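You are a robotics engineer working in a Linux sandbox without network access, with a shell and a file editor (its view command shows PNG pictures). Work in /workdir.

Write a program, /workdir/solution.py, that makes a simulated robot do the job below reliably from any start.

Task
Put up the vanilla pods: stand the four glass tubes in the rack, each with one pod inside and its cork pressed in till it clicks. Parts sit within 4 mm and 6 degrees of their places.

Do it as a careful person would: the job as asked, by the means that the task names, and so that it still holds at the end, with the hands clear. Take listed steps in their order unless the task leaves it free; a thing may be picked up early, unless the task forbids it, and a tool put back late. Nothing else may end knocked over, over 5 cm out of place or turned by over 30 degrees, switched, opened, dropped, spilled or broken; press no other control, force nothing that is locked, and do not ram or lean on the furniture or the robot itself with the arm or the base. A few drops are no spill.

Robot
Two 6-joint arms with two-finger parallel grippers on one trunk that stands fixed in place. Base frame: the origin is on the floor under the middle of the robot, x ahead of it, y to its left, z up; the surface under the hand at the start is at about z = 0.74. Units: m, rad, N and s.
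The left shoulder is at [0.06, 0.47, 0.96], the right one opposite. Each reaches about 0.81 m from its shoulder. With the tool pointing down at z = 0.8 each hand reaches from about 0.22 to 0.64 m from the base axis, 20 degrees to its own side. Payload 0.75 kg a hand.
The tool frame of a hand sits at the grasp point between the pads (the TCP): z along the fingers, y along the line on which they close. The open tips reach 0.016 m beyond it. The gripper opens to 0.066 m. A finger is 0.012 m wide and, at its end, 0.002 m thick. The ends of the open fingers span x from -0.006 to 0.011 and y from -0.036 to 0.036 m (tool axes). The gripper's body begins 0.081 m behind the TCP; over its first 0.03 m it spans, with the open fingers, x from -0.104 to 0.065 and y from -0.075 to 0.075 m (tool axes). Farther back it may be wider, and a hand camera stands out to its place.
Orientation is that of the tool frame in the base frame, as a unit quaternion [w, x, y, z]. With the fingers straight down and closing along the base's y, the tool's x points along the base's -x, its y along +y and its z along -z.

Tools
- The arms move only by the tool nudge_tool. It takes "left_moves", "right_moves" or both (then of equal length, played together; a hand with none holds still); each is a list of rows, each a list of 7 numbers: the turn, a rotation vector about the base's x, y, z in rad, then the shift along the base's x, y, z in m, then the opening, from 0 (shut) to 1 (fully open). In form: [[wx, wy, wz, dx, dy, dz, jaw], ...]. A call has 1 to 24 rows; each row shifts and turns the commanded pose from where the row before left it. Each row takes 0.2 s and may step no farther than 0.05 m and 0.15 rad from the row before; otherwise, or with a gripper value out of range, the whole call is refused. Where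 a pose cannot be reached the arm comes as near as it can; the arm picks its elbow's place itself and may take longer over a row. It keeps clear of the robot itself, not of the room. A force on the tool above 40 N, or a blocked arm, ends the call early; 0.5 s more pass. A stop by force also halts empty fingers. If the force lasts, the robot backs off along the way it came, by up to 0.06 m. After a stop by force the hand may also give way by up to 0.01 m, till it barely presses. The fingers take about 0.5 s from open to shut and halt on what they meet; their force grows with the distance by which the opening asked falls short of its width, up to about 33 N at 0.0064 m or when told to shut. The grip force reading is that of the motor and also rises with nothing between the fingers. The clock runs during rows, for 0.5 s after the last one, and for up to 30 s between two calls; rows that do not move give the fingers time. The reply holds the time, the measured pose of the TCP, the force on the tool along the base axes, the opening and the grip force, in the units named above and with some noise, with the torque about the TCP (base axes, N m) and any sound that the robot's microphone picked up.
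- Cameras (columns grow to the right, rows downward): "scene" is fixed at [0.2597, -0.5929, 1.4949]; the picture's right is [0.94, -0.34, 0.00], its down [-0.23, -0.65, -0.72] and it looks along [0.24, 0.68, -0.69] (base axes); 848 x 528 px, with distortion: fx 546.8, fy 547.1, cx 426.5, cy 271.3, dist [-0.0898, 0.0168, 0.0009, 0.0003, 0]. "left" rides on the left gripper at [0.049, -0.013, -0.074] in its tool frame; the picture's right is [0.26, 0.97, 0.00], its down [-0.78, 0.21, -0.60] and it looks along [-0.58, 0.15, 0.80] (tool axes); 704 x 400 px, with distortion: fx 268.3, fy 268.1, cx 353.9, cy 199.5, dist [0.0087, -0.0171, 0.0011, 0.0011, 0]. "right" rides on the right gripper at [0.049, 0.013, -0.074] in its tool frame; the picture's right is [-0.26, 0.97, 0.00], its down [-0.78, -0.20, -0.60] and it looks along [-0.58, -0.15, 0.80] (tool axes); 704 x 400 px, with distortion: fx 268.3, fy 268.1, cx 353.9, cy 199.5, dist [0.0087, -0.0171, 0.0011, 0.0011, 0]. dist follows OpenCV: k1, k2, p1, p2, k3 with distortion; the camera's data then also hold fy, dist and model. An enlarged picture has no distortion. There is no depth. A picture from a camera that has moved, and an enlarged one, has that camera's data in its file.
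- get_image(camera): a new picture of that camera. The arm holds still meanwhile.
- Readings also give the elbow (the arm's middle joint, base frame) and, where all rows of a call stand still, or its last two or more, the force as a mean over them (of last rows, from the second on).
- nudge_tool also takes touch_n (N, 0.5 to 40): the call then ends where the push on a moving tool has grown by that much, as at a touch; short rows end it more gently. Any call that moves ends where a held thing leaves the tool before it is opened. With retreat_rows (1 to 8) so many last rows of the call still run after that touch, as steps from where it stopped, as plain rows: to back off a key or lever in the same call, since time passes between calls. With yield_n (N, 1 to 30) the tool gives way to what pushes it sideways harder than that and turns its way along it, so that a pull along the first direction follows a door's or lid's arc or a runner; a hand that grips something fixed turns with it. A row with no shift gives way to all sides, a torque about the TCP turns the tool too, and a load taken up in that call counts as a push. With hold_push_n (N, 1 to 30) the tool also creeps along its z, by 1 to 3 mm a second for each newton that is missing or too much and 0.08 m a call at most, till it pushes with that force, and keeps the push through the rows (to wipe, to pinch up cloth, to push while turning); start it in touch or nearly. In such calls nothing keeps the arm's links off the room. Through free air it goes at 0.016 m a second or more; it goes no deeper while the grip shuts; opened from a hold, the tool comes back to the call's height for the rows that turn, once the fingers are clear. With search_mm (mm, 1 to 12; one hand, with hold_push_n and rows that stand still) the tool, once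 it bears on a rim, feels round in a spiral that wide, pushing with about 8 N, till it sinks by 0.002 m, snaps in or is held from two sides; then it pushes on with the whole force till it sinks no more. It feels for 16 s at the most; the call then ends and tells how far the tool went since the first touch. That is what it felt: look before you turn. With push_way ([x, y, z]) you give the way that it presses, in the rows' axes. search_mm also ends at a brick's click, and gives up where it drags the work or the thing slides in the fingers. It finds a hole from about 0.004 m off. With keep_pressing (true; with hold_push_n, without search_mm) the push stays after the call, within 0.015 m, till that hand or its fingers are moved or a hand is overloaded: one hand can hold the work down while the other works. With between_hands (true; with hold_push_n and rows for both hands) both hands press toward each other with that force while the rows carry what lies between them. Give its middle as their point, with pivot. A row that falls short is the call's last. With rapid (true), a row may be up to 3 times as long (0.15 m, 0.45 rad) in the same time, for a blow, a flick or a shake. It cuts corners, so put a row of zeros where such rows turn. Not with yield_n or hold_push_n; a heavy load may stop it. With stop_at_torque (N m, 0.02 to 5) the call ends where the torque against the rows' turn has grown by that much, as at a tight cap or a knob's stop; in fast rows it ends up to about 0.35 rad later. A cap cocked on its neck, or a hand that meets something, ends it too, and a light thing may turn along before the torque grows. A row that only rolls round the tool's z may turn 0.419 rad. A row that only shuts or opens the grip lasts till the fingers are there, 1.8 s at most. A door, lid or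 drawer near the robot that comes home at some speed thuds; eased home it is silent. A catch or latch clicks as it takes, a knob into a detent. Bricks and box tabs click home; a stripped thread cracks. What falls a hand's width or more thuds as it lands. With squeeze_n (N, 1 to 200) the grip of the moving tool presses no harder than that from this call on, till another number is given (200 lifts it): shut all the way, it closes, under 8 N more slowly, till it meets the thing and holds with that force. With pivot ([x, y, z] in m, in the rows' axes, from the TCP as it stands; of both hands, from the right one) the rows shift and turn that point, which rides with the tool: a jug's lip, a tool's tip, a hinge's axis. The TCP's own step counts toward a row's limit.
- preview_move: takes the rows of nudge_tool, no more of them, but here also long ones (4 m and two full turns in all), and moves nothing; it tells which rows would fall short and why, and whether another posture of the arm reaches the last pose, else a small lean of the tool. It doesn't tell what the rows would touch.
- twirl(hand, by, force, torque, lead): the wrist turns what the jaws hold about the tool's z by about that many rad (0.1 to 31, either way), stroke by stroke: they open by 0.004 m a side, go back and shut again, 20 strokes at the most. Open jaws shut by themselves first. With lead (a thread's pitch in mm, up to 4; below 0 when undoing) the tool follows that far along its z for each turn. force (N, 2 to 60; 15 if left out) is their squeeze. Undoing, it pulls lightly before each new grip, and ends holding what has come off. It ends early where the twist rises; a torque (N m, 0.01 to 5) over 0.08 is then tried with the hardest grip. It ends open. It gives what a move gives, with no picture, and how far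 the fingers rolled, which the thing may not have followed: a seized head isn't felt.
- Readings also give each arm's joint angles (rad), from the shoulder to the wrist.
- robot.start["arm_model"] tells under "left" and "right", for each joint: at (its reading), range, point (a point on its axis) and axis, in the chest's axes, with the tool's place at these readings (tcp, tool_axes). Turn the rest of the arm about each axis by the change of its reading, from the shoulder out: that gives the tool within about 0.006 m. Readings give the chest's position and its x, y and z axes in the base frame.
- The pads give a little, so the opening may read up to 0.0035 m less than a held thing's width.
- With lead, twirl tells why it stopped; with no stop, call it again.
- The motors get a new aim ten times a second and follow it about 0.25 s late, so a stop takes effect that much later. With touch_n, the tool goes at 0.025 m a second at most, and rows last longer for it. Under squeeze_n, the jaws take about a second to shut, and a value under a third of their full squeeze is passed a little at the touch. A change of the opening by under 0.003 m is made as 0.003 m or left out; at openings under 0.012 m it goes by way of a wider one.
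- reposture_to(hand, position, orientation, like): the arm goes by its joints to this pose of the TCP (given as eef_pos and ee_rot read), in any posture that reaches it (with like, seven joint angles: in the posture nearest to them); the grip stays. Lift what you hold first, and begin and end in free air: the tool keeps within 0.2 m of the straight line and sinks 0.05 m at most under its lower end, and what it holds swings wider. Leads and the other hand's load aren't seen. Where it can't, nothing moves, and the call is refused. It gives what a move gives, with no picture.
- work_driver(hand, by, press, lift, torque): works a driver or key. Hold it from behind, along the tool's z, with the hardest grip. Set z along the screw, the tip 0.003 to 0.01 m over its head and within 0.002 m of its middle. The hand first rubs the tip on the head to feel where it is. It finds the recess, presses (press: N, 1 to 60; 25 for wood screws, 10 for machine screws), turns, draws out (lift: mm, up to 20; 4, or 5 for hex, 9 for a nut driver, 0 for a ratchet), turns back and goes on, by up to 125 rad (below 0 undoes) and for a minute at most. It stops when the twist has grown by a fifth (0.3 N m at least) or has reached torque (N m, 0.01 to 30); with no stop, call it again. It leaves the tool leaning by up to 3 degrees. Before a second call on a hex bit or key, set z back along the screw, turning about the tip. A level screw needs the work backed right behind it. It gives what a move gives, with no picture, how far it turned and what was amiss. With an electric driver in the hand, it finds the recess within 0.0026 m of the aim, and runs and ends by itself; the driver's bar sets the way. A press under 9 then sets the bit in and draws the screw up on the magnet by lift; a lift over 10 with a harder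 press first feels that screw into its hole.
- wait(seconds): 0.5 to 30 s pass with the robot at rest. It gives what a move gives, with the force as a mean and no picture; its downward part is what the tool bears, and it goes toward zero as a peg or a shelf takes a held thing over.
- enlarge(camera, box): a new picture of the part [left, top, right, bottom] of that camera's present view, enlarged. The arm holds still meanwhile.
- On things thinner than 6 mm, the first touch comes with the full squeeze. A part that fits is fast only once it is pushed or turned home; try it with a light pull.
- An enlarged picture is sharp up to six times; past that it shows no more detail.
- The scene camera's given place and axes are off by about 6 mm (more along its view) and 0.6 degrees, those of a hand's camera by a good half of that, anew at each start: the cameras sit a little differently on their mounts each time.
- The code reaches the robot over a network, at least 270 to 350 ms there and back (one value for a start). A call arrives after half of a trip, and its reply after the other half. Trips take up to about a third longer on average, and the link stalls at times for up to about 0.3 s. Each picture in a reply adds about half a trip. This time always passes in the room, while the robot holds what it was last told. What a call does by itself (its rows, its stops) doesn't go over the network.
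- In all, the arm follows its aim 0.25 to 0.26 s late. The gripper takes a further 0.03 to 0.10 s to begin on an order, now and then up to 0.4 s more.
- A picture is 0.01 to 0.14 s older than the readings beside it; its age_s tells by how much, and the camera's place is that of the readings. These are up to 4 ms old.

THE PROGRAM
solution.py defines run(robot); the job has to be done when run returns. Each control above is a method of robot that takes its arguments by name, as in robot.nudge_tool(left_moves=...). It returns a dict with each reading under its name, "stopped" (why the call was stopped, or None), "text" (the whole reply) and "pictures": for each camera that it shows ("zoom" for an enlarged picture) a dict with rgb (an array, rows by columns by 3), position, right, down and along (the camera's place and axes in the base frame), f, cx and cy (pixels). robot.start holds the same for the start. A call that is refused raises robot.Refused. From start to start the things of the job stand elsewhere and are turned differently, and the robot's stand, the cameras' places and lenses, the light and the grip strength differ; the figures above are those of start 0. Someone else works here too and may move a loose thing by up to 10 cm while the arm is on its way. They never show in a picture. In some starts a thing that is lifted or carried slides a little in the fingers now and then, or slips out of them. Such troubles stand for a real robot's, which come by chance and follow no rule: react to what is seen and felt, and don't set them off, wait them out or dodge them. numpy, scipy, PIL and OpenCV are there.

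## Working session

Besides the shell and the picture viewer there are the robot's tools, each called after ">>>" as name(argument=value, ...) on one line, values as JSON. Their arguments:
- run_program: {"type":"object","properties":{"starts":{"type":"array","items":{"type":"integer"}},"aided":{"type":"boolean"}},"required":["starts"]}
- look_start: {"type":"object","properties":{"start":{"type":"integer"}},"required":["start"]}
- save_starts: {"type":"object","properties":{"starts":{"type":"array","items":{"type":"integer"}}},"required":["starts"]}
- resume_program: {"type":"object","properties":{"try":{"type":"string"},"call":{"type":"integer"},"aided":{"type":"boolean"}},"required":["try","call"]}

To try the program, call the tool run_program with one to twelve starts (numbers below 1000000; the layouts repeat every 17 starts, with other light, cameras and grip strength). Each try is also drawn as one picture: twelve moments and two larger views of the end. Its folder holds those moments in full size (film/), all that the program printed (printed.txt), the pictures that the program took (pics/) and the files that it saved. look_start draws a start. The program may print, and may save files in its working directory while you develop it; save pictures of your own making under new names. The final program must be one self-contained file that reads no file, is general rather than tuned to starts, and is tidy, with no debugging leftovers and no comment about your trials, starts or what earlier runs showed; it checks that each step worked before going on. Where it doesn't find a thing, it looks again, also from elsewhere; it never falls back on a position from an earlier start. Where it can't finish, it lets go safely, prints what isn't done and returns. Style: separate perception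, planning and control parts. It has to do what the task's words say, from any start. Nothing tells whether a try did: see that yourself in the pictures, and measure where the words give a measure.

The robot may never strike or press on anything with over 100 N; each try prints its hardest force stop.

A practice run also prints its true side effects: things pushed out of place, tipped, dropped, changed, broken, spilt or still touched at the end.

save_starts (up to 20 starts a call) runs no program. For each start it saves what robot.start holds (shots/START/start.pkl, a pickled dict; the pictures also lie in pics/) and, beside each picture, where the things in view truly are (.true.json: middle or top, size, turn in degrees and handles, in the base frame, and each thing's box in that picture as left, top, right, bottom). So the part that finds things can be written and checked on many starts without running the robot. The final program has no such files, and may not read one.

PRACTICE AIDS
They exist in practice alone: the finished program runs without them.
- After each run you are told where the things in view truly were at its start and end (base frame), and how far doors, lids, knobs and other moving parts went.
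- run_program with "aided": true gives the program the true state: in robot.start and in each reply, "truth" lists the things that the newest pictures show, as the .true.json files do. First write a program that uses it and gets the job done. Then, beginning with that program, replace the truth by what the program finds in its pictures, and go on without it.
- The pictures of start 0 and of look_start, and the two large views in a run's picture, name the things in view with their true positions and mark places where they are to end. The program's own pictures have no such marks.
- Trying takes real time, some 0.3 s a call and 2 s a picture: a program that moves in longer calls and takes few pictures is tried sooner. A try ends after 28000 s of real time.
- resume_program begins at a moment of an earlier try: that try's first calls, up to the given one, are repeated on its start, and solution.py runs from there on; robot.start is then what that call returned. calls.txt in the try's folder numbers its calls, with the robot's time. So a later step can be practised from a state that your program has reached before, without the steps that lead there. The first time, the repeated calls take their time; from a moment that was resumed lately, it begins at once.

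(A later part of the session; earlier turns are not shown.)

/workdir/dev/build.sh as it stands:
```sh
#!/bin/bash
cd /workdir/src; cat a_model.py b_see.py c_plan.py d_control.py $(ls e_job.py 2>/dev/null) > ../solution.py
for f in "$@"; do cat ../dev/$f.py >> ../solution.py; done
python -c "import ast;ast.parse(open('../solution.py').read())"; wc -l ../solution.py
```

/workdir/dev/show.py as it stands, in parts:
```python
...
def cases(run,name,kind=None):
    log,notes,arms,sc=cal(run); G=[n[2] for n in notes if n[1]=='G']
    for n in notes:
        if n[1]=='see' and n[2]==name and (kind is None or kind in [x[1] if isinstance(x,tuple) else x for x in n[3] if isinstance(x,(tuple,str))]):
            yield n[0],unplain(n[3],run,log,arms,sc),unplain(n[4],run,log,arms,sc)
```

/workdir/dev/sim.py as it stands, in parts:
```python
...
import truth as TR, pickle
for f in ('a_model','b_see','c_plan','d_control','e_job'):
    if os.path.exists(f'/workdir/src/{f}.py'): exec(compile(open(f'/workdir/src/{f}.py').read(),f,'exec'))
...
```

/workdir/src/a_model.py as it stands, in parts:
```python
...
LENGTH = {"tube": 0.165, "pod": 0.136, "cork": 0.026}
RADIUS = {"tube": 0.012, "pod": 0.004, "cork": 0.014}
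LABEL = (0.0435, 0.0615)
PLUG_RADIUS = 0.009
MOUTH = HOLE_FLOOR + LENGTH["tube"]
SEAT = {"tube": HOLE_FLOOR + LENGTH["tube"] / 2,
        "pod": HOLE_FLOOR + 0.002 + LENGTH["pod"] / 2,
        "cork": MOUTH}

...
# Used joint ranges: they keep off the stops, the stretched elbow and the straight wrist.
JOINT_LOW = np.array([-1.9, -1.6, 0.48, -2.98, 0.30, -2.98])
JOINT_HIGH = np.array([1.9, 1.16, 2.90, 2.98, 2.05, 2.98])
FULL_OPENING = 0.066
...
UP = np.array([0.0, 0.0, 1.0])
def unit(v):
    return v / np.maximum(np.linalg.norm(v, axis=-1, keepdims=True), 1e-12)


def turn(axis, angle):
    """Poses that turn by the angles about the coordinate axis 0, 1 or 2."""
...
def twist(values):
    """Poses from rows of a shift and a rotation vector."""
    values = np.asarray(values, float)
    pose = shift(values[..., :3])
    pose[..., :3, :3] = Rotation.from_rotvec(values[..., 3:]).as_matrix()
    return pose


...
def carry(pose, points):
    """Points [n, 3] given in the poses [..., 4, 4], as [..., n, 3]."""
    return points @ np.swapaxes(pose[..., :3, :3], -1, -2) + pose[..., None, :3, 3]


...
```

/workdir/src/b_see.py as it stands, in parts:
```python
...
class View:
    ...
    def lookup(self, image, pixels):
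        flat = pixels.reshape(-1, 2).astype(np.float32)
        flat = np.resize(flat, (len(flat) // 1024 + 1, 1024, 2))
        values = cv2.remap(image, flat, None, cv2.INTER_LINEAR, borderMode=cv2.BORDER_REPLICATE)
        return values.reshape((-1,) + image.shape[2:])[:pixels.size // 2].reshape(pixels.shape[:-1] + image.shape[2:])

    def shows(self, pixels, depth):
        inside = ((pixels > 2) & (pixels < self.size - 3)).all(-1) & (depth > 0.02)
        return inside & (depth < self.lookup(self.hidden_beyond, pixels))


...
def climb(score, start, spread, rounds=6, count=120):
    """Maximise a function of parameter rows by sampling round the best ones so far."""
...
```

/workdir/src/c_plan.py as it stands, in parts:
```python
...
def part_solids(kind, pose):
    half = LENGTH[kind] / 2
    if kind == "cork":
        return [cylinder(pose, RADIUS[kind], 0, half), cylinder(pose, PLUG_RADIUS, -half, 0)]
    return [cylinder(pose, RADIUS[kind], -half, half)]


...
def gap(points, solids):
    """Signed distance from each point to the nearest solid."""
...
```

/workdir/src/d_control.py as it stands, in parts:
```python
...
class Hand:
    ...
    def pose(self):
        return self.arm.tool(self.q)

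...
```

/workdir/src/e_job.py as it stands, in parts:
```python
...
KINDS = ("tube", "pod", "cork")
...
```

View /workdir/tmp/a.png

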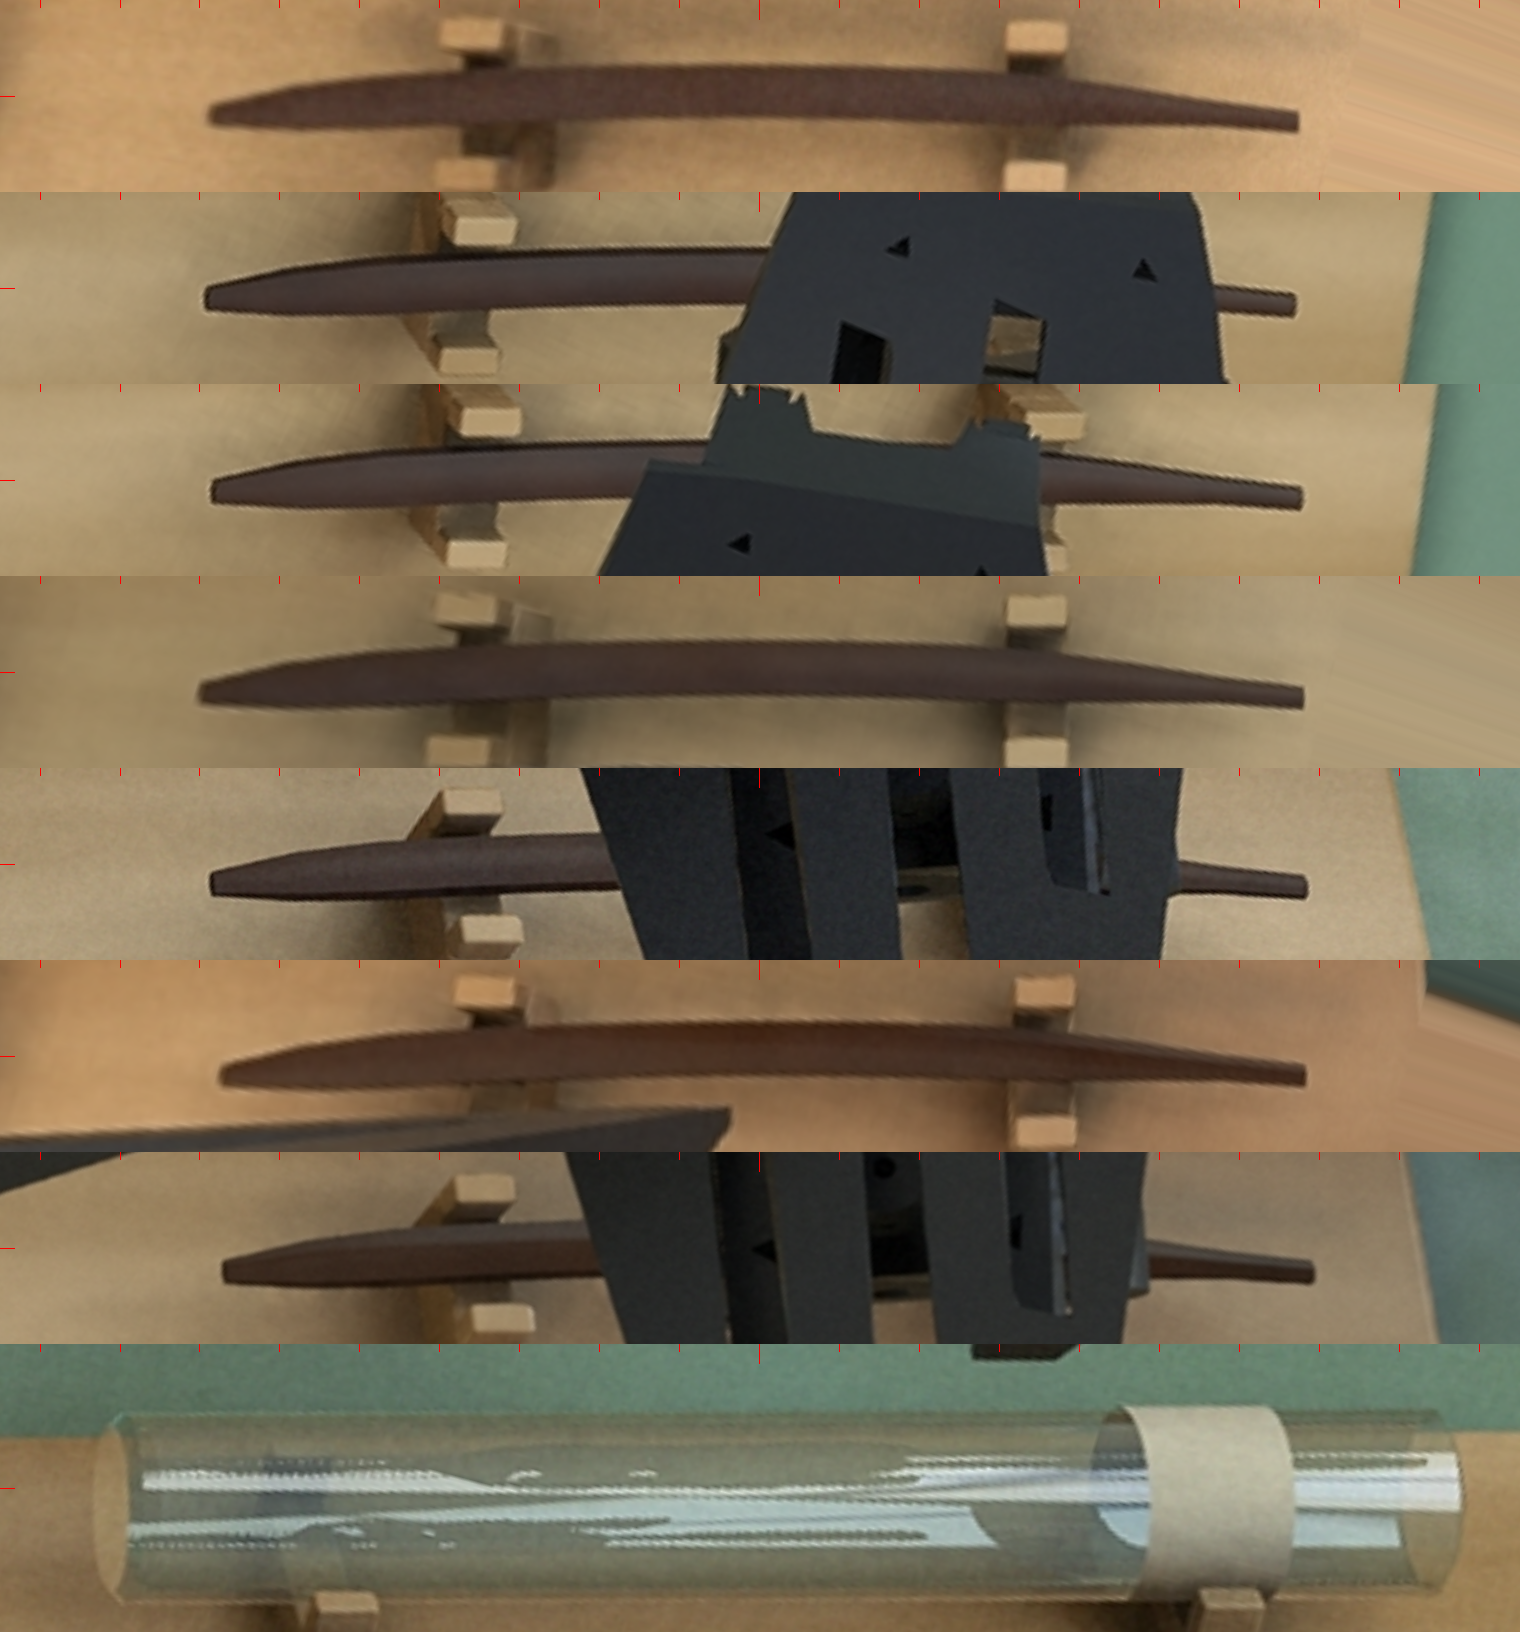

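```bash
cd /workdir/src; python - <<'EOF'
s=open('a_model.py').read()
s=s.replace("-2.98, 0.30, -2.98]","-2.88, 0.30, -2.88]").replace("2.98, 2.05, 2.98]","2.88, 2.05, 2.88]")
s=s.replace("PLUG_RADIUS = 0.009\n","""PLUG_RADIUS = 0.009
POD_BOW = 0.0035
POD_PROFILE = ((-0.068, -0.058, -0.045, 0.035, 0.045, 0.055, 0.068),    # heights
               (0.0013, 0.0029, 0.0033, 0.0033, 0.0023, 0.0016, 0.0013))  # radii
""")
open('a_model.py','w').write(s)
EOF
cat > b_parts.py <<'EOF'


def flanks(heights, radii):
    """Strokes along both sides of a turned body, in the frame whose x axis faces the eye."""
    ends = np.column_stack([np.zeros(len(heights)), np.broadcast_to(radii, len(heights)), heights])
    side = ends[:-1, None] + np.linspace(0.15, 0.85, 3)[:, None] * np.diff(ends, axis=0)[:, None]
    return np.vstack([side, side[:, ::-1] * [1, -1, 1]])


def arcs(height, radius, count, span=np.pi):
    """Strokes round a circle; the middle of the span faces the eye."""
    angles = span * ((2 * np.arange(count)[:, None] + np.linspace(0.3, 1.7, 3)) / count - 1)
    return np.stack([radius * np.cos(angles), radius * np.sin(angles), np.full_like(angles, height)], -1)


class Outline:
    """The edges of a kind of part as strokes of three points, with weights, and points on its coloured face."""

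    SLOPES = np.radians(np.arange(-90, 91, 3))

    def __init__(self, kind, groups, face):
        self.kind = kind
        self.strokes = np.vstack([strokes for strokes, _ in groups])
        self.weights = np.concatenate([np.full(len(strokes), weight) for strokes, weight in groups])
        self.points = np.vstack([self.strokes.reshape(-1, 3), face.reshape(-1, 3)])
        self.in_sight = np.ones((len(self.SLOPES), len(self.points)), bool)
        if kind == "cork":
            eyes = np.column_stack([np.cos(self.SLOPES), 0 * self.SLOPES, np.sin(self.SLOPES)])
            rays = self.points[:, None] + eyes[:, None, None] * np.arange(0.001, 0.03, 0.001)[:, None]
            self.in_sight = gap(rays, part_solids(kind, np.eye(4))).min(-1) > -0.0012

    def project(self, view, poses):
        """Pixels and depths of the points for each pose, and which of them the view shows."""
        eye = np.einsum("nji,nj->ni", poses[:, :3, :3], view.pose[:3, 3] - poses[:, :3, 3])
        heading, slope = np.arctan2(eye[:, 1], eye[:, 0]), np.arcsin(unit(eye)[:, 2])
        points = carry(poses @ turn(2, heading), self.points)
        if self.kind == "pod":
            bow = POD_BOW * (0.5 - (2 * self.points[:, 2] / LENGTH["pod"]) ** 2)
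            points += poses[:, None, :3, 1] * bow[:, None]
        pixels, depth = view.project(points)
        shown = view.shows(pixels, depth) & self.in_sight[np.rint(np.degrees(slope) / 3 + 30).astype(int)]
        return pixels, depth, shown


def make_outlines():
    pod = np.linspace(-0.068, 0.068, 13)
    tube, radius = LENGTH["tube"] / 2, RADIUS["tube"]
    return {
        "tube": Outline("tube", [(flanks(np.r_[np.linspace(-tube, LABEL[0], 6), LABEL[1], tube], radius), 1.0),
                                 (arcs(LABEL[0], radius, 3, 1.3), 1.0), (arcs(LABEL[1], radius, 3, 1.3), 1.0),
                                 (arcs(-tube, radius, 6), 0.4), (arcs(tube, radius, 6), 0.4)],
                        np.vstack([arcs(z, radius, 2, 1.0) for z in np.linspace(*LABEL, 7)[1::2]])),
        "pod": Outline("pod", [(flanks(pod, np.interp(pod, *POD_PROFILE)), 1.0),
                               (np.array([[[0, y, z] for y in (-0.0007, 0, 0.0007)] for z in pod[[0, -1]]]), 1.5)],
                       np.linspace(-0.065, 0.065, 18)[:, None] * UP),
        "cork": Outline("cork", [(flanks([0.0, 0.012], 0.014), 1.0), (flanks([-0.013, -0.001], [0.0076, 0.009]), 1.0),
                                 (arcs(0.0127, 0.0135, 10), 0.8), (arcs(0.0, 0.014, 10), 0.8),
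                                 (arcs(-0.013, 0.0075, 6), 0.7)],
                        np.vstack([arcs(0.013, 0.009, 3), arcs(0.0, 0.0118, 2), arcs(0.0065, 0.014, 2, 1.2)]))}


def tones(view, blur):
    """The picture as log brightness, red against green and yellow against blue, blurred by about so many pixels."""
    level = max(0, round(2 * np.log2(blur / 0.6)))
    if level not in view.maps:
        logs = np.log(cv2.GaussianBlur(view.rgb.astype(np.float32), (0, 0), 0.6 * 2 ** (level / 2)) + 12)
        view.maps[level] = cv2.transform(logs, np.array([[0.33, 0.33, 0.33], [2, -2, 0], [0.8, 0.8, -1.6]]))
    return view.maps[level]


def part_evidence(view, outline, poses, reach):
    """Edge and colour evidence, from 0 to 1, of each stroke and face point for each pose; and what is shown."""
    pixels, depth, shown = outline.project(view, poses)
    count = len(outline.strokes)
    step = max(0.9, reach * view.focal / max(np.median(depth[0]), 0.05))
    image = tones(view, 0.6 * step)
    strokes = pixels[:, :3 * count].reshape(len(poses), count, 3, 2)
    across = step * unit(strokes[:, :, 2:] - strokes[:, :, :1])[..., ::-1] * [1, -1]
    contrast = np.linalg.norm((view.lookup(image, strokes + across) - view.lookup(image, strokes - across)).mean(2), axis=-1)
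    return (contrast / (contrast + 0.12), shown[:, :3 * count].reshape(-1, count, 3).all(2),
            view.lookup(image, pixels[:, 3 * count:]), shown[:, 3 * count:])
EOF
cd ../dev; sed -i "s/for f in ('a_model','b_see','c_plan','d_control','e_job')/for f in ('a_model','b_see','b_parts','c_plan','d_control','e_job')/" sim.py; sed -i 's/b_see.py c_plan.py/b_see.py b_parts.py c_plan.py/' build.sh
cat > t21.py <<'EOF'
from show import *
O=make_outlines()
def esc(views,kind,poses,reach):
    t=0
    for v in views:
        e,s,_,_=part_evidence(v,O[kind],poses,reach); t=t+((e-.35)*s)@O[kind].weights
    return t
def efit(views,p):
    T=p.pose
    for reach,sp in((.0015,.0015),(.0007,.0005)):
        r,s=climb(lambda r:esc(views,p.kind,T@twist(r),reach)-.2*((r/[.004,.004,.004,.1,.1,1])**2).sum(1),np.zeros(6),[sp]*3+[sp/LENGTH[p.kind]]*2+[.1],5,100); T=T@twist(r)
    return T
D=[]
for run in ('016_start12','016_start3','016_start11','014_start9'):
  for name in ('refit_part','refit_held'):
    for i,a,r in cases(run,name):
        if r is None: continue
        T=efit(a[0],r)
        for k,v in enumerate(a[0]):
            e,s,f,fs=part_evidence(v,O[r.kind],T[None],.0007)
            if fs.sum()>4: D.append((run,name,r.kind,v.name if v.name=='scene' else 'own' if k==len(a[0])-1 else 'watch',f[0][fs[0]],e[0][s[0]].mean() if s.any() else 0,v.name))
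pickle.dump(D,open('../tmp/col.pkl','wb'))
for kind in KINDS:
  for name in ('refit_part','refit_held'):
    for cam in ('scene','own','watch'):
        d=[x for x in D if x[1:4]==(name,kind,cam)]
        if d:
            F=np.vstack([x[4] for x in d]); print(kind,name[6:],cam,len(d),'edge %.2f'%np.mean([x[5] for x in d]),*[np.percentile(F[:,c],[5,25,50,75,95]).round(2) for c in range(3)])
EOF
time python t21.py
```

```text
tube part scene 12 edge 0.46 [4.51 4.71 4.94 5.04 5.23] [-0.48  0.02  0.03  0.17  0.32] [-0.03  0.18  0.21  0.37  0.6 ]
tube part own 16 edge 0.49 [4.67 4.82 5.   5.2  5.28] [-0.43  0.01  0.05  0.07  0.32] [0.06 0.19 0.24 0.27 0.66]
tube held scene 21 edge 0.56 [3.96 4.57 4.79 4.93 5.12] [-0.42 -0.05  0.04  0.11  0.36] [-0.01  0.13  0.23  0.41  0.66]
tube held own 21 edge 0.53 [4.09 4.39 4.88 5.23 5.4 ] [-0.05 -0.01  0.01  0.07  0.2 ] [-0.03  0.11  0.21  0.36  0.59]
tube held watch 21 edge 0.49 [3.35 4.82 4.92 5.22 5.43] [-0.49 -0.11  0.01  0.19  0.33] [-0.16  0.03  0.19  0.4   0.58]
pod part scene 12 edge 0.82 [3.86 4.   4.2  4.25 4.33] [0.24 0.29 0.34 0.46 0.56] [0.17 0.23 0.26 0.48 0.58]
pod part own 12 edge 0.78 [3.89 4.09 4.21 4.27 4.32] [0.29 0.38 0.5  0.61 0.71] [0.24 0.31 0.41 0.59 0.7 ]
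pod held scene 15 edge 0.81 [3.59 3.7  3.84 3.99 4.42] [0.05 0.35 0.42 0.5  0.57] [0.14 0.31 0.42 0.55 0.62]
pod held own 15 edge 0.69 [3.6  3.68 3.8  3.93 4.32] [0.35 0.43 0.55 0.61 0.66] [0.24 0.44 0.57 0.66 0.9 ]
pod held watch 15 edge 0.79 [3.45 4.09 4.26 4.41 4.73] [0.21 0.33 0.41 0.49 0.56] [0.23 0.33 0.4  0.52 0.76]
cork part scene 5 edge 0.68 [4.1  4.39 4.66 4.75 4.83] [0.35 0.5  0.55 0.59 0.67] [0.53 0.65 0.76 0.86 1.  ]
cork part own 7 edge 0.68 [4.   4.36 4.57 4.74 4.98] [0.11 0.52 0.7  0.79 0.95] [0.4  0.68 0.92 1.06 1.31]
cork held scene 1 edge 0.81 [4.66 4.66 4.68 4.74 4.83] [0.27 0.31 0.5  0.53 0.53] [0.5  0.56 0.62 0.66 0.67]
cork held own 6 edge 0.71 [3.78 4.08 4.76 5.01 5.48] [0.06 0.36 0.6  0.68 0.79] [0.1  0.47 0.81 0.95 1.12]
cork held watch 6 edge 0.66 [3.6  4.13 4.66 4.81 4.96] [0.14 0.4  0.54 0.63 0.69] [0.19 0.54 0.71 0.94 1.12]
real	0m20.618s
user	0m19.934s
sys	0m0.552s
```

```bash
cd /workdir; ls; wc -l src/*.py dev/*.py; cat src/a_model.py
```

```text
dev
pics
runs
shots
solution.py
src
start0
tmp
   231 src/a_model.py
    81 src/b_parts.py
   278 src/b_see.py
   440 src/c_plan.py
   197 src/d_control.py
   292 src/e_job.py
    51 dev/aid.py
    83 dev/ba.py
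    89 dev/calib.py
    53 dev/design.py
    40 dev/exp1.py
    52 dev/exp2.py
    59 dev/exp3.py
    50 dev/exp4.py
    35 dev/kin.py
    26 dev/mkres.py
    25 dev/rec.py
    16 dev/res.py
    28 dev/show.py
    61 dev/sim.py
    39 dev/spy.py
    11 dev/t1.py
    11 dev/t10.py
    15 dev/t11.py
     5 dev/t12.py
     8 dev/t13.py
     9 dev/t14.py
    19 dev/t15.py
    15 dev/t16.py
     8 dev/t17.py
    12 dev/t18.py
    17 dev/t19.py
    18 dev/t2.py
    21 dev/t20.py
    28 dev/t21.py
    18 dev/t3.py
    10 dev/t4.py
    22 dev/t5.py
     9 dev/t6.py
    15 dev/t7.py
     6 dev/t8.py
    17 dev/t9.py
    30 dev/truth.py
    43 dev/util.py
    17 dev/x1.py
    18 dev/x2.py
  2628 total
"""Put up the vanilla pods: tubes into the rack, a pod into each tube, a cork on top.

The program has five parts: models (shapes and kinematics), perception (pictures
to poses), planning (poses to paths), control (paths to robot calls) and the job.
All poses are 4 x 4 matrices in one world frame, whose plane z = TABLE is the
table top. The z axis of a part points the way that is up once it is in place.
"""
import itertools
from dataclasses import dataclass, field

import cv2
import numpy as np
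from scipy.spatial.transform import Rotation

# =============================================================================
# Models: dimensions, frames, kinematics
# =============================================================================

TABLE = 0.74
BOARD_TOP = TABLE + 0.008
RACK_TOP = TABLE + 0.058
BOARD_HALF = {"tube board": (0.110, 0.125), "pod board": (0.125, 0.110)}
RACK_FOOT_HALF = (0.115, 0.045)
RACK_BLOCK_HALF = (0.107, 0.030)
HOLES = (np.arange(4) - 1.5) * 0.052
HOLE_RADIUS = 0.0148
HOLE_FLOOR = TABLE + 0.0175
LENGTH = {"tube": 0.165, "pod": 0.136, "cork": 0.026}
RADIUS = {"tube": 0.012, "pod": 0.004, "cork": 0.014}
LABEL = (0.0435, 0.0615)
PLUG_RADIUS = 0.009
POD_BOW = 0.0035
POD_PROFILE = ((-0.068, -0.058, -0.045, 0.035, 0.045, 0.055, 0.068),    # heights
               (0.0013, 0.0029, 0.0033, 0.0033, 0.0023, 0.0016, 0.0013))  # radii
MOUTH = HOLE_FLOOR + LENGTH["tube"]
SEAT = {"tube": HOLE_FLOOR + LENGTH["tube"] / 2,
        "pod": HOLE_FLOOR + 0.002 + LENGTH["pod"] / 2,
        "cork": MOUTH}

SIDES = {"left": -1, "right": 1}
UPPER_ARM, FOREARM, HAND_LENGTH = np.hypot(0.3, 0.06), 0.3, 0.1995
ELBOW_BEND = np.arctan2(0.06, 0.3)
# Used joint ranges: they keep off the stops, the stretched elbow and the straight wrist.
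JOINT_LOW = np.array([-1.9, -1.6, 0.48, -2.88, 0.30, -2.88])
JOINT_HIGH = np.array([1.9, 1.16, 2.90, 2.88, 2.05, 2.88])
FULL_OPENING = 0.066
PAD_X = 0.003
UP = np.array([0.0, 0.0, 1.0])


def unit(v):
    return v / np.maximum(np.linalg.norm(v, axis=-1, keepdims=True), 1e-12)


def turn(axis, angle):
    """Poses that turn by the angles about the coordinate axis 0, 1 or 2."""
    angle = np.asarray(angle, float)
    pose = np.tile(np.eye(4), angle.shape + (1, 1))
    i, j = (axis + 1) % 3, (axis + 2) % 3
    pose[..., i, i] = pose[..., j, j] = np.cos(angle)
    pose[..., j, i] = np.sin(angle)
    pose[..., i, j] = -np.sin(angle)
    return pose


def shift(vector):
    vector = np.asarray(vector, float)
    pose = np.tile(np.eye(4), vector.shape[:-1] + (1, 1))
    pose[..., :3, 3] = vector
    return pose


def twist(values):
    """Poses from rows of a shift and a rotation vector."""
    values = np.asarray(values, float)
    pose = shift(values[..., :3])
    pose[..., :3, :3] = Rotation.from_rotvec(values[..., 3:]).as_matrix()
    return pose


def flat_pose(x, y, yaw):
    return shift(np.stack(np.broadcast_arrays(x, y, 0.0), -1)) @ turn(2, yaw)


def axis_pose(origin, axis):
    """Poses with the given z axis and a level y axis."""
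    axis = unit(np.asarray(axis, float))
    return (shift(origin) @ turn(2, np.arctan2(axis[..., 1], axis[..., 0]))
            @ turn(1, np.arccos(np.clip(axis[..., 2], -1, 1))))


def inverse(pose):
    return np.linalg.inv(pose)


def carry(pose, points):
    """Points [n, 3] given in the poses [..., 4, 4], as [..., n, 3]."""
    return points @ np.swapaxes(pose[..., :3, :3], -1, -2) + pose[..., None, :3, 3]


def turn_between(a, b):
    """Rotation vector, in world axes, that takes pose a to pose b."""
    return Rotation.from_matrix(b[..., :3, :3] @ np.swapaxes(a[..., :3, :3], -1, -2)).as_rotvec()


def distance(a, b):
    return float(np.linalg.norm(a[:3, 3] - b[:3, 3]))


def grid(*axes):
    """All combinations of the values, as one column per argument."""
    return [column.ravel() for column in np.meshgrid(*axes, indexing="ij")]


def box_points(xs, ys, zs):
    return np.stack(grid(xs, ys, zs), -1)


def finger_slice(side, opening, z):
    """Corners of a finger's cross-section at the height z of the tool frame."""
    levels = [-0.078, -0.06, -0.05, -0.04, 0.016]
    low = np.interp(z, levels, [-0.028, -0.028, -0.028, -0.025, -0.002])
    high = np.interp(z, levels, [0.022, 0.025, 0.026, 0.022, 0.008])
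    thick = np.interp(z, levels, [0.026, 0.027, 0.026, 0.023, 0.002])
    return box_points([low, (low + high) / 2, high], side * (opening / 2 + np.array([0, thick])), [z])


def hand_pieces(opening):
    """The hand as point sets in the tool frame: fingers, rail, both cameras, motor."""
    levels = [0.016, 0.008, 0.0, -0.01, -0.024, -0.04, -0.052, -0.078]
    fingers = [np.vstack([finger_slice(side, opening, z) for z in levels]) for side in (-1, 1)]
    return fingers + [
        box_points([-0.03, 0.0, 0.026], np.linspace(-0.078, 0.078, 9), [-0.078, -0.108]),
        box_points([0.035, 0.05, 0.066], [-0.024, 0.0, 0.024], [-0.076, -0.1]),
        box_points([-0.05, -0.075, -0.1, -0.122], [-0.024, 0.0, 0.024], [-0.096, -0.12, -0.145]),
        box_points([-0.032, 0.0, 0.03], [-0.025, 0.025], [-0.12, -0.15, -0.18])]


class Arm:
    """Kinematics of one arm. Joint angles are as read; poses are corrected by `errors`."""

    ERROR_SPREAD = [0.01] * 3 + [0.04] * 3 + [0.004] * 3 + [0.003] * 3 + [0.006] * 3

    def __init__(self, name):
        self.name, self.side = name, SIDES[name]
        self.shoulder = np.array([0.06, -0.47 * self.side, 0.96])
        self.errors = np.zeros(15)  # joint offsets, shift of the base, twist of the camera
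        self.mount = np.eye(4)      # nominal pose of the camera in the tool frame

    def links(self, q):
        """Nominal poses of the elbow, the wrist and the tool."""
        upper = shift(self.shoulder) @ turn(2, self.side * q[..., 0]) @ turn(1, q[..., 1] + ELBOW_BEND)
        elbow = upper @ shift(UPPER_ARM * UP) @ turn(1, q[..., 2] - ELBOW_BEND)
        wrist = elbow @ shift(FOREARM * UP) @ turn(2, self.side * q[..., 3])
        tool = wrist @ turn(1, q[..., 4]) @ turn(2, self.side * q[..., 5]) @ shift(HAND_LENGTH * UP)
        return elbow, wrist, tool

    def nominal(self, q):
        return self.links(q)[2]

    def tool(self, q):
        return shift(self.errors[6:9]) @ self.nominal(q + self.errors[:6])

    def slopes(self, q, point):
        """Jacobian of a point of the tool frame: its shift and turn for each joint."""
        now, moved = self.tool(q), self.tool(q + 1e-5 * np.eye(6))
        return 1e5 * np.hstack([(carry(moved, point[None]) - carry(now, point[None]))[:, 0],
                                turn_between(now, moved)]).T

    def camera_in_tool(self):
        return self.mount @ twist(self.errors[9:])

    def corrected(self, reported, q):
        """True pose of the hand's camera, from the reported one."""
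        return self.tool(q) @ inverse(self.nominal(q)) @ reported @ twist(self.errors[9:])

    def pieces(self, q, opening):
        """The arm as convex point sets in the world."""
        tool, bones = self.tool(q), self.bones(q)
        fingers = hand_pieces(opening)
        hand = [finger[6 * k:6 * k + 12] for finger in fingers[:2] for k in range(7)] + fingers[2:]
        ball = 0.045 * unit(box_points(*[(-1, 0, 1)] * 3))
        joints = [a + share * (b - a) for a, b in zip(bones, bones[1:]) for share in (0, 0.33, 0.67, 1)]
        return ([carry(tool, piece) for piece in hand]
                + [np.vstack([a + ball, b + ball]) for a, b in zip(joints, joints[1:])])

    def solve(self, pose):
        """Joint angles for tool poses; those out of reach come out beyond the joint ranges."""
        wrist = pose[..., :3, 3] - HAND_LENGTH * pose[..., :3, 2] - self.shoulder - self.errors[6:9]
        cosine = ((wrist ** 2).sum(-1) - UPPER_ARM ** 2 - FOREARM ** 2) / (2 * UPPER_ARM * FOREARM)
        bend = np.arccos(np.clip(cosine, -1, 1))
        yaw = np.arctan2(wrist[..., 1], wrist[..., 0])
        pitch = (np.arctan2(np.hypot(wrist[..., 0], wrist[..., 1]), wrist[..., 2])
                 - np.arctan2(FOREARM * np.sin(bend), UPPER_ARM + FOREARM * np.cos(bend)))
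        rest = turn(1, -pitch - bend) @ turn(2, -yaw) @ pose
        return np.stack([self.side * yaw, pitch - ELBOW_BEND, bend + ELBOW_BEND,
                         self.side * np.arctan2(rest[..., 1, 2], rest[..., 0, 2]),
                         np.arccos(np.clip(rest[..., 2, 2], -1, 1)),
                         self.side * np.arctan2(rest[..., 2, 1], -rest[..., 2, 0])], -1) - self.errors[:6]

    def bones(self, q):
        """Shoulder, elbow and wrist points [..., 3, 3]."""
        elbow, wrist, _ = self.links(q + self.errors[:6])
        shoulder = np.broadcast_to(self.shoulder, elbow.shape[:-2] + (3,))
        return np.stack([shoulder, elbow[..., :3, 3], wrist[..., :3, 3]], -2) + self.errors[6:9]


def joint_margin(q):
    return np.minimum(q - JOINT_LOW, JOINT_HIGH - q).min(-1)


@dataclass(eq=False)
class Part:
    """A tube, pod or cork. The pose is in the world, or in the tool frame while it is held."""
    kind: str
    pose: np.ndarray
    score: float = 0.0


@dataclass
class World:
    """What is known of the table."""
    fixtures: dict = field(default_factory=dict)  # boards and rack: name -> (x, y, yaw)
    loose: list = field(default_factory=list)
    filled: list = field(default_factory=lambda: [set() for _ in HOLES])  # kinds in each hole
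    leans: np.ndarray = field(default_factory=lambda: np.zeros((len(HOLES), 3)))  # of the tubes' mouths

    def seat(self, kind, hole):
        """Pose of a part that is in place."""
        pose = flat_pose(*self.fixtures["rack"]) @ shift([HOLES[hole], 0, SEAT[kind]])
        return pose if kind == "tube" else shift(self.leans[hole]) @ pose
```

```bash
cd /workdir; cat src/b_see.py
```

```text
# =============================================================================
# Perception: views, calibration, finding and fitting things
# =============================================================================

class Camera:
    """A fixed camera, with the same interface for calibration as an arm."""

    ERROR_SPREAD = [0.006, 0.006, 0.01] + [0.01] * 3

    def __init__(self):
        self.errors = np.zeros(6)

    def corrected(self, reported, q):
        return reported @ twist(self.errors)


def reported_pose(picture):
    pose = shift(picture["position"])
    axes = np.array([picture["right"], picture["down"], picture["along"]], float).T
    pose[:3, :3] = Rotation.from_matrix(axes).as_matrix()
    return pose


class View:
    """A picture without distortion, its carrier (an arm or the fixed camera) and what hides things."""

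    def __init__(self, picture, carrier, q=None, blockers=()):
        self.rgb = np.ascontiguousarray(picture["rgb"])
        self.focal, self.middle = picture["f"], np.array([picture["cx"], picture["cy"]])
        self.reported, self.carrier, self.q = reported_pose(picture), carrier, q
        self.size = np.array(self.rgb.shape[1::-1])
        self.blockers = blockers
        self.maps = {}
        self.refresh()

    def refresh(self):
        """Take over the carrier's calibration and draw how far off the robot is in each pixel."""
        self.pose = self.carrier.corrected(self.reported, self.q)
        self.hidden_beyond = np.full(self.rgb.shape[:2], 9.0, np.float32)
        drawn = [self.project(piece) for arm, q, opening in self.blockers for piece in arm.pieces(q, opening)]
        for pixels, depth in sorted(drawn, key=lambda entry: -entry[1].mean()):
            ahead = depth > 0.012
            if ahead.sum() > 2:
                hull = cv2.convexHull(np.clip(pixels[ahead], -9999, 9999).astype(np.int32))
                cv2.fillConvexPoly(self.hidden_beyond, hull, float(depth[ahead].mean()))
                cv2.polylines(self.hidden_beyond, [hull], True, float(depth[ahead].mean()), 7)

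    def project(self, points, pose=None):
        """Pixels and depths of world points."""
        pose = self.pose if pose is None else pose
        local = (points - pose[:3, 3]) @ pose[:3, :3]
        depth = local[..., 2]
        return local[..., :2] * (self.focal / np.maximum(depth, 0.005))[..., None] + self.middle, depth

    def lookup(self, image, pixels):
        flat = pixels.reshape(-1, 2).astype(np.float32)
        flat = np.resize(flat, (len(flat) // 1024 + 1, 1024, 2))
        values = cv2.remap(image, flat, None, cv2.INTER_LINEAR, borderMode=cv2.BORDER_REPLICATE)
        return values.reshape((-1,) + image.shape[2:])[:pixels.size // 2].reshape(pixels.shape[:-1] + image.shape[2:])

    def shows(self, pixels, depth):
        inside = ((pixels > 2) & (pixels < self.size - 3)).all(-1) & (depth > 0.02)
        return inside & (depth < self.lookup(self.hidden_beyond, pixels))


def rectangle_edges(half, z, count):
    """Points along a rectangle and the outward direction at each."""
    along = np.linspace(-0.9, 0.9, count)
    points, outward = [], []
    for axis, sign in itertools.product((0, 1), (-1, 1)):
        side = np.zeros((count, 3))
        side[:, axis], side[:, 1 - axis], side[:, 2] = sign * half[axis], along * half[1 - axis], z
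        points.append(side)
        outward.append(np.tile(sign * np.eye(3)[axis], (count, 1)))
    return np.vstack(points), np.vstack(outward)


def circle(count):
    angles = np.arange(count) * 2 * np.pi / count
    return np.stack([np.cos(angles), np.sin(angles), 0 * angles], -1)


def fixture_edges(name):
    """Points on a fixture's upper edges, their outward directions, and which lie round holes."""
    if name != "rack":
        points, outward = rectangle_edges(BOARD_HALF[name], BOARD_TOP, 14)
        return points, outward, np.zeros(len(points), bool)
    points, outward = rectangle_edges(RACK_BLOCK_HALF, RACK_TOP, 8)
    rims = [HOLE_RADIUS * circle(12) + [x, 0, RACK_TOP] for x in HOLES]
    return (np.vstack([points] + rims), np.vstack([outward] + [circle(12)] * len(HOLES)),
            np.arange(len(points) + 12 * len(HOLES)) >= len(points))


def warmth(view):
    """Red against green: wood stands out from the table whatever the light."""
    rgb = cv2.GaussianBlur(view.rgb.astype(np.float32), (0, 0), 0.7)
    return (rgb[..., 0] - rgb[..., 1]) / (rgb[..., 0] + rgb[..., 1] + 20)


def fixture_map(view):
    """Two channels that are high on wood and in holes, scaled so that a clear edge is a step of one."""
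    if "fixture" not in view.maps:
        grey = cv2.GaussianBlur(view.rgb.astype(np.float32).mean(2), (0, 0), 0.7)
        view.maps["fixture"] = np.dstack([warmth(view) / 0.11, -np.log(grey + 25) / 0.8])
    return view.maps["fixture"]


def edge_contrast(view, inner, outer, rim, pose=None):
    """Step between points inside and outside of fixture edges, and whether the view shows them."""
    (near, depth), (far, _) = view.project(inner, pose), view.project(outer, pose)
    steps = view.lookup(fixture_map(view), near) - view.lookup(fixture_map(view), far)
    shown = view.shows(far, depth)
    return np.clip(np.where(rim, steps[..., 1], steps[..., 0]), -0.5, 1) * shown, shown


def fixture_score(views, name, places, spread):
    """How well a fixture fits the views at each place (x, y, yaw), from 0 to 1."""
    points, outward, rim = (column[::2] for column in fixture_edges(name))
    ledge = RACK_FOOT_HALF[1] - RACK_BLOCK_HALF[1] if name == "rack" else 0.0
    foot = points * [1, 1, 0] + TABLE * UP + (spread + ledge) * outward
    scores = []
    for chunk in np.array_split(places, len(places) // 4000 + 1):
        poses = flat_pose(*chunk.T)
        inner, outer, below = (carry(poses, each) for each in (points - spread * outward, points + spread * outward, foot))
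        total, count = 0, 0
        for view in views:
            facing = (((view.pose[:3, 3] - inner) * (outer - inner)).sum(-1) > 0) & ~rim
            steps, shown = edge_contrast(view, inner, np.where(facing[..., None], below, outer), rim)
            total, count = total + steps, count + shown
        scores.append(total / np.maximum(count, 1) @ ((1 + rim) / (1 + rim).sum()))
    return np.concatenate(scores)


def climb(score, start, spread, rounds=6, count=120):
    """Maximise a function of parameter rows by sampling round the best ones so far."""
    random = np.random.default_rng(1)
    best, cover = np.array(start, float), np.diag(np.square(spread))
    for _ in range(rounds):
        trials = np.vstack([best, random.multivariate_normal(best, cover, count)])
        values = score(trials)
        elite = trials[np.argsort(-values)[:count // 10]]
        cover = 0.8 * (elite - best).T @ (elite - best) / len(elite) + 0.1 * cover
        best = elite[0]
    return best, values.max()


FIXTURE_RANGE = {  # x, y, yaw
    "tube board": ((0.44, 0.70), (0.18, 0.58), (-0.45, 0.45)),
    "pod board": ((0.44, 0.70), (-0.38, 0.02), (-0.45, 0.45)),
    "rack": ((0.27, 0.73), (-0.22, 0.36), (-np.pi / 2, np.pi / 2))}


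def find_fixture(views, name):
    """Place (x, y, yaw) of a board or of the rack, or None."""
    steps = np.array([0.012, 0.012, 0.12])
    places = np.column_stack(grid(*[np.arange(*span, step) for span, step in zip(FIXTURE_RANGE[name], steps)]))
    seeds = places[np.argsort(-fixture_score(views, name, places, 0.009))[:4]]
    place, score = max((climb(lambda rows: fixture_score(views, name, rows, 0.004), seed, steps / 2)
                        for seed in seeds), key=lambda found: found[1])
    return place if score > 0.4 else None


def refit_fixture(views, name, place):
    """Place of a fixture that is about where it was, or None."""
    place = climb(lambda rows: fixture_score(views, name, rows, 0.003), place, [0.004, 0.004, 0.03], 5)[0]
    return place if fixture_score(views, name, place[None], 0.004)[0] > 0.3 else None


def rack_outline(place):
    return carry(flat_pose(*place), box_points([-0.14, 0.14], [-0.07, 0.07], [TABLE, RACK_TOP]))


def placed_edges(fixtures):
    """Edge points, outward directions and rim flags of all fixtures, in the world."""
    columns = []
    for name, place in fixtures.items():
        points, outward, rim = fixture_edges(name)
        pose = flat_pose(*place)
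        columns.append((carry(pose, points), outward @ pose[:3, :3].T, rim))
    return [np.concatenate(column) for column in zip(*columns)]


def aim_roughly(view, fixtures):
    """Match the fixtures' edges by turning the camera only. Returns edge indices, pixels and normals."""
    points, outward, rim = placed_edges(fixtures)
    spread = np.minimum(0.022 * np.linalg.norm(points - view.pose[:3, 3], axis=1), 0.009)[:, None] * outward
    probes = [carry(inverse(view.pose), points + sign * spread) for sign in (-1, 1)]

    def score(turns):
        spins = twist(np.column_stack([0 * turns, turns]))
        inner, outer = (carry(inverse(spins), each) for each in probes)
        return edge_contrast(view, inner, outer, rim, np.eye(4))[0].sum(-1)

    span = np.radians(np.arange(-9, 9.1, 1.2))
    turns = np.column_stack(grid(span, span, span[1::3]))
    best, _ = climb(score, turns[score(turns).argmax()], np.radians([0.7, 0.7, 1.5]), 3)
    return match_edges(view, fixtures, 0.02, view.pose @ twist(np.r_[0, 0, 0, best]))


def match_edges(view, fixtures, reach, pose=None):
    """Find the fixtures' edges within the angle `reach` of where they should be."""
    pose = view.pose if pose is None else pose
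    points, outward, rim = placed_edges(fixtures)
    pixels, depth = view.project(points, pose)
    along = unit(view.project(points + 1e-4 * np.cross(outward, UP), pose)[0] - pixels)
    normals = along[:, ::-1] * [1, -1]
    normals *= np.sign(((view.project(points + 1e-4 * outward, pose)[0] - pixels) * normals).sum(1))[:, None]
    width = max(1.0, view.focal * 0.0008 / np.linalg.norm(points.mean(0) - pose[:3, 3]))
    span = max(2.0, reach * view.focal * min(1.0, 0.35 / np.linalg.norm(points.mean(0) - pose[:3, 3])))
    offsets = np.arange(-int(4 * span / width) - 4, int(4 * span / width) + 5) * width / 4
    probes = pixels[:, None] + normals[:, None] * offsets[:, None]
    values = view.lookup(fixture_map(view), probes)
    colours = view.lookup(view.rgb.astype(np.float32), probes)
    profile = np.where(rim[:, None], -colours.mean(-1), colours[..., 0] - colours[..., 1])
    fall = cv2.blur(profile[:, :-8] - profile[:, 8:], (3, 1))
    peak = fall.argmax(1)
    rows = np.arange(len(points))
    step = (values[rows, peak] - values[rows, peak + 8])[rows, rim.astype(int)]
    found = probes[rows, peak + 4]
    faces_away = ((pose[:3, 3] - points) * outward).sum(1) < 0
    good = (view.shows(found, depth) & (rim | faces_away) & (step > 0.35)
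            & (peak > 0) & (peak < fall.shape[1] - 1))
    return np.flatnonzero(good), found[good], normals[good]


def adjust(views, matches, fixtures, carriers, softness):
    """Bundle adjustment of the fixtures' places and the carriers' errors; returns the median miss in pixels."""
    blocks = [carrier.errors for carrier in carriers] + list(fixtures.values())
    priors = np.concatenate([carrier.ERROR_SPREAD for carrier in carriers] + [[0.02, 0.02, 0.1]] * len(fixtures))
    slots = [(values, k) for values in blocks for k in range(len(values))]
    errors = sum(len(carrier.errors) for carrier in carriers)

    def misses(view, match, points):
        indices, pixels, normals = match
        seen = view.project(points[indices], view.carrier.corrected(view.reported, view.q))[0]
        return ((seen - pixels) * normals).sum(1) / max(1.0, view.focal / 1000)

    for _ in range(2):
        points = placed_edges(fixtures)[0]
        now = [misses(view, match, points) for view, match in zip(views, matches)]
        slopes = np.zeros((sum(map(len, now)), len(slots)))
        for column, (values, k) in enumerate(slots):
            values[k] += 1e-5
            moved = points if column < errors else placed_edges(fixtures)[0]
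            slopes[:, column] = 1e5 * np.concatenate([
                misses(view, match, moved) - before if column >= errors or values is view.carrier.errors
                else 0 * before for view, match, before in zip(views, matches, now)])
            values[k] -= 1e-5
        miss = np.concatenate(now)
        weighted = slopes.T / (1 + (miss / softness) ** 2) / max(1.0, softness ** 2)
        pull = np.array([values[k] for values, k in slots]) * (np.arange(len(slots)) < errors) / priors ** 2
        change = np.linalg.solve(weighted @ slopes + np.diag(priors ** -2.0), -weighted @ miss - pull)
        for (values, k), amount in zip(slots, change):
            values[k] += amount
    return float(np.median(np.abs(miss))) if len(miss) else np.inf


def calibrate(views, fixtures):
    """Estimate the errors of the arms and cameras. Returns whether all of them fit their views well."""
    carriers = list(dict.fromkeys(view.carrier for view in views))
    matches = [aim_roughly(view, fixtures) if view.q is not None else match_edges(view, fixtures, 0.03)
               for view in views]
    for softness in (20, 8, 3):
        adjust(views, matches, fixtures, carriers, softness)
    for reach, softness in ((0.03, 2.5), (0.02, 1.5), (0.012, 1.0), (0.008, 0.7)):
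        for view in views:
            view.refresh()
        if reach == 0.02:
            for name, place in fixtures.items():
                place[:] = climb(lambda rows: fixture_score(views, name, rows, 0.005), place, [0.01, 0.01, 0.02], 4)[0]
        matches = [match_edges(view, fixtures, reach) for view in views]
        miss = adjust(views, matches, fixtures, carriers, softness)
    for view in views:
        view.refresh()
    good = [view.carrier for view, match in zip(views, matches) if len(match[0]) > 15]
    return miss < 0.5 and all(good.count(carrier) >= 6 for carrier in carriers if isinstance(carrier, Arm))
```

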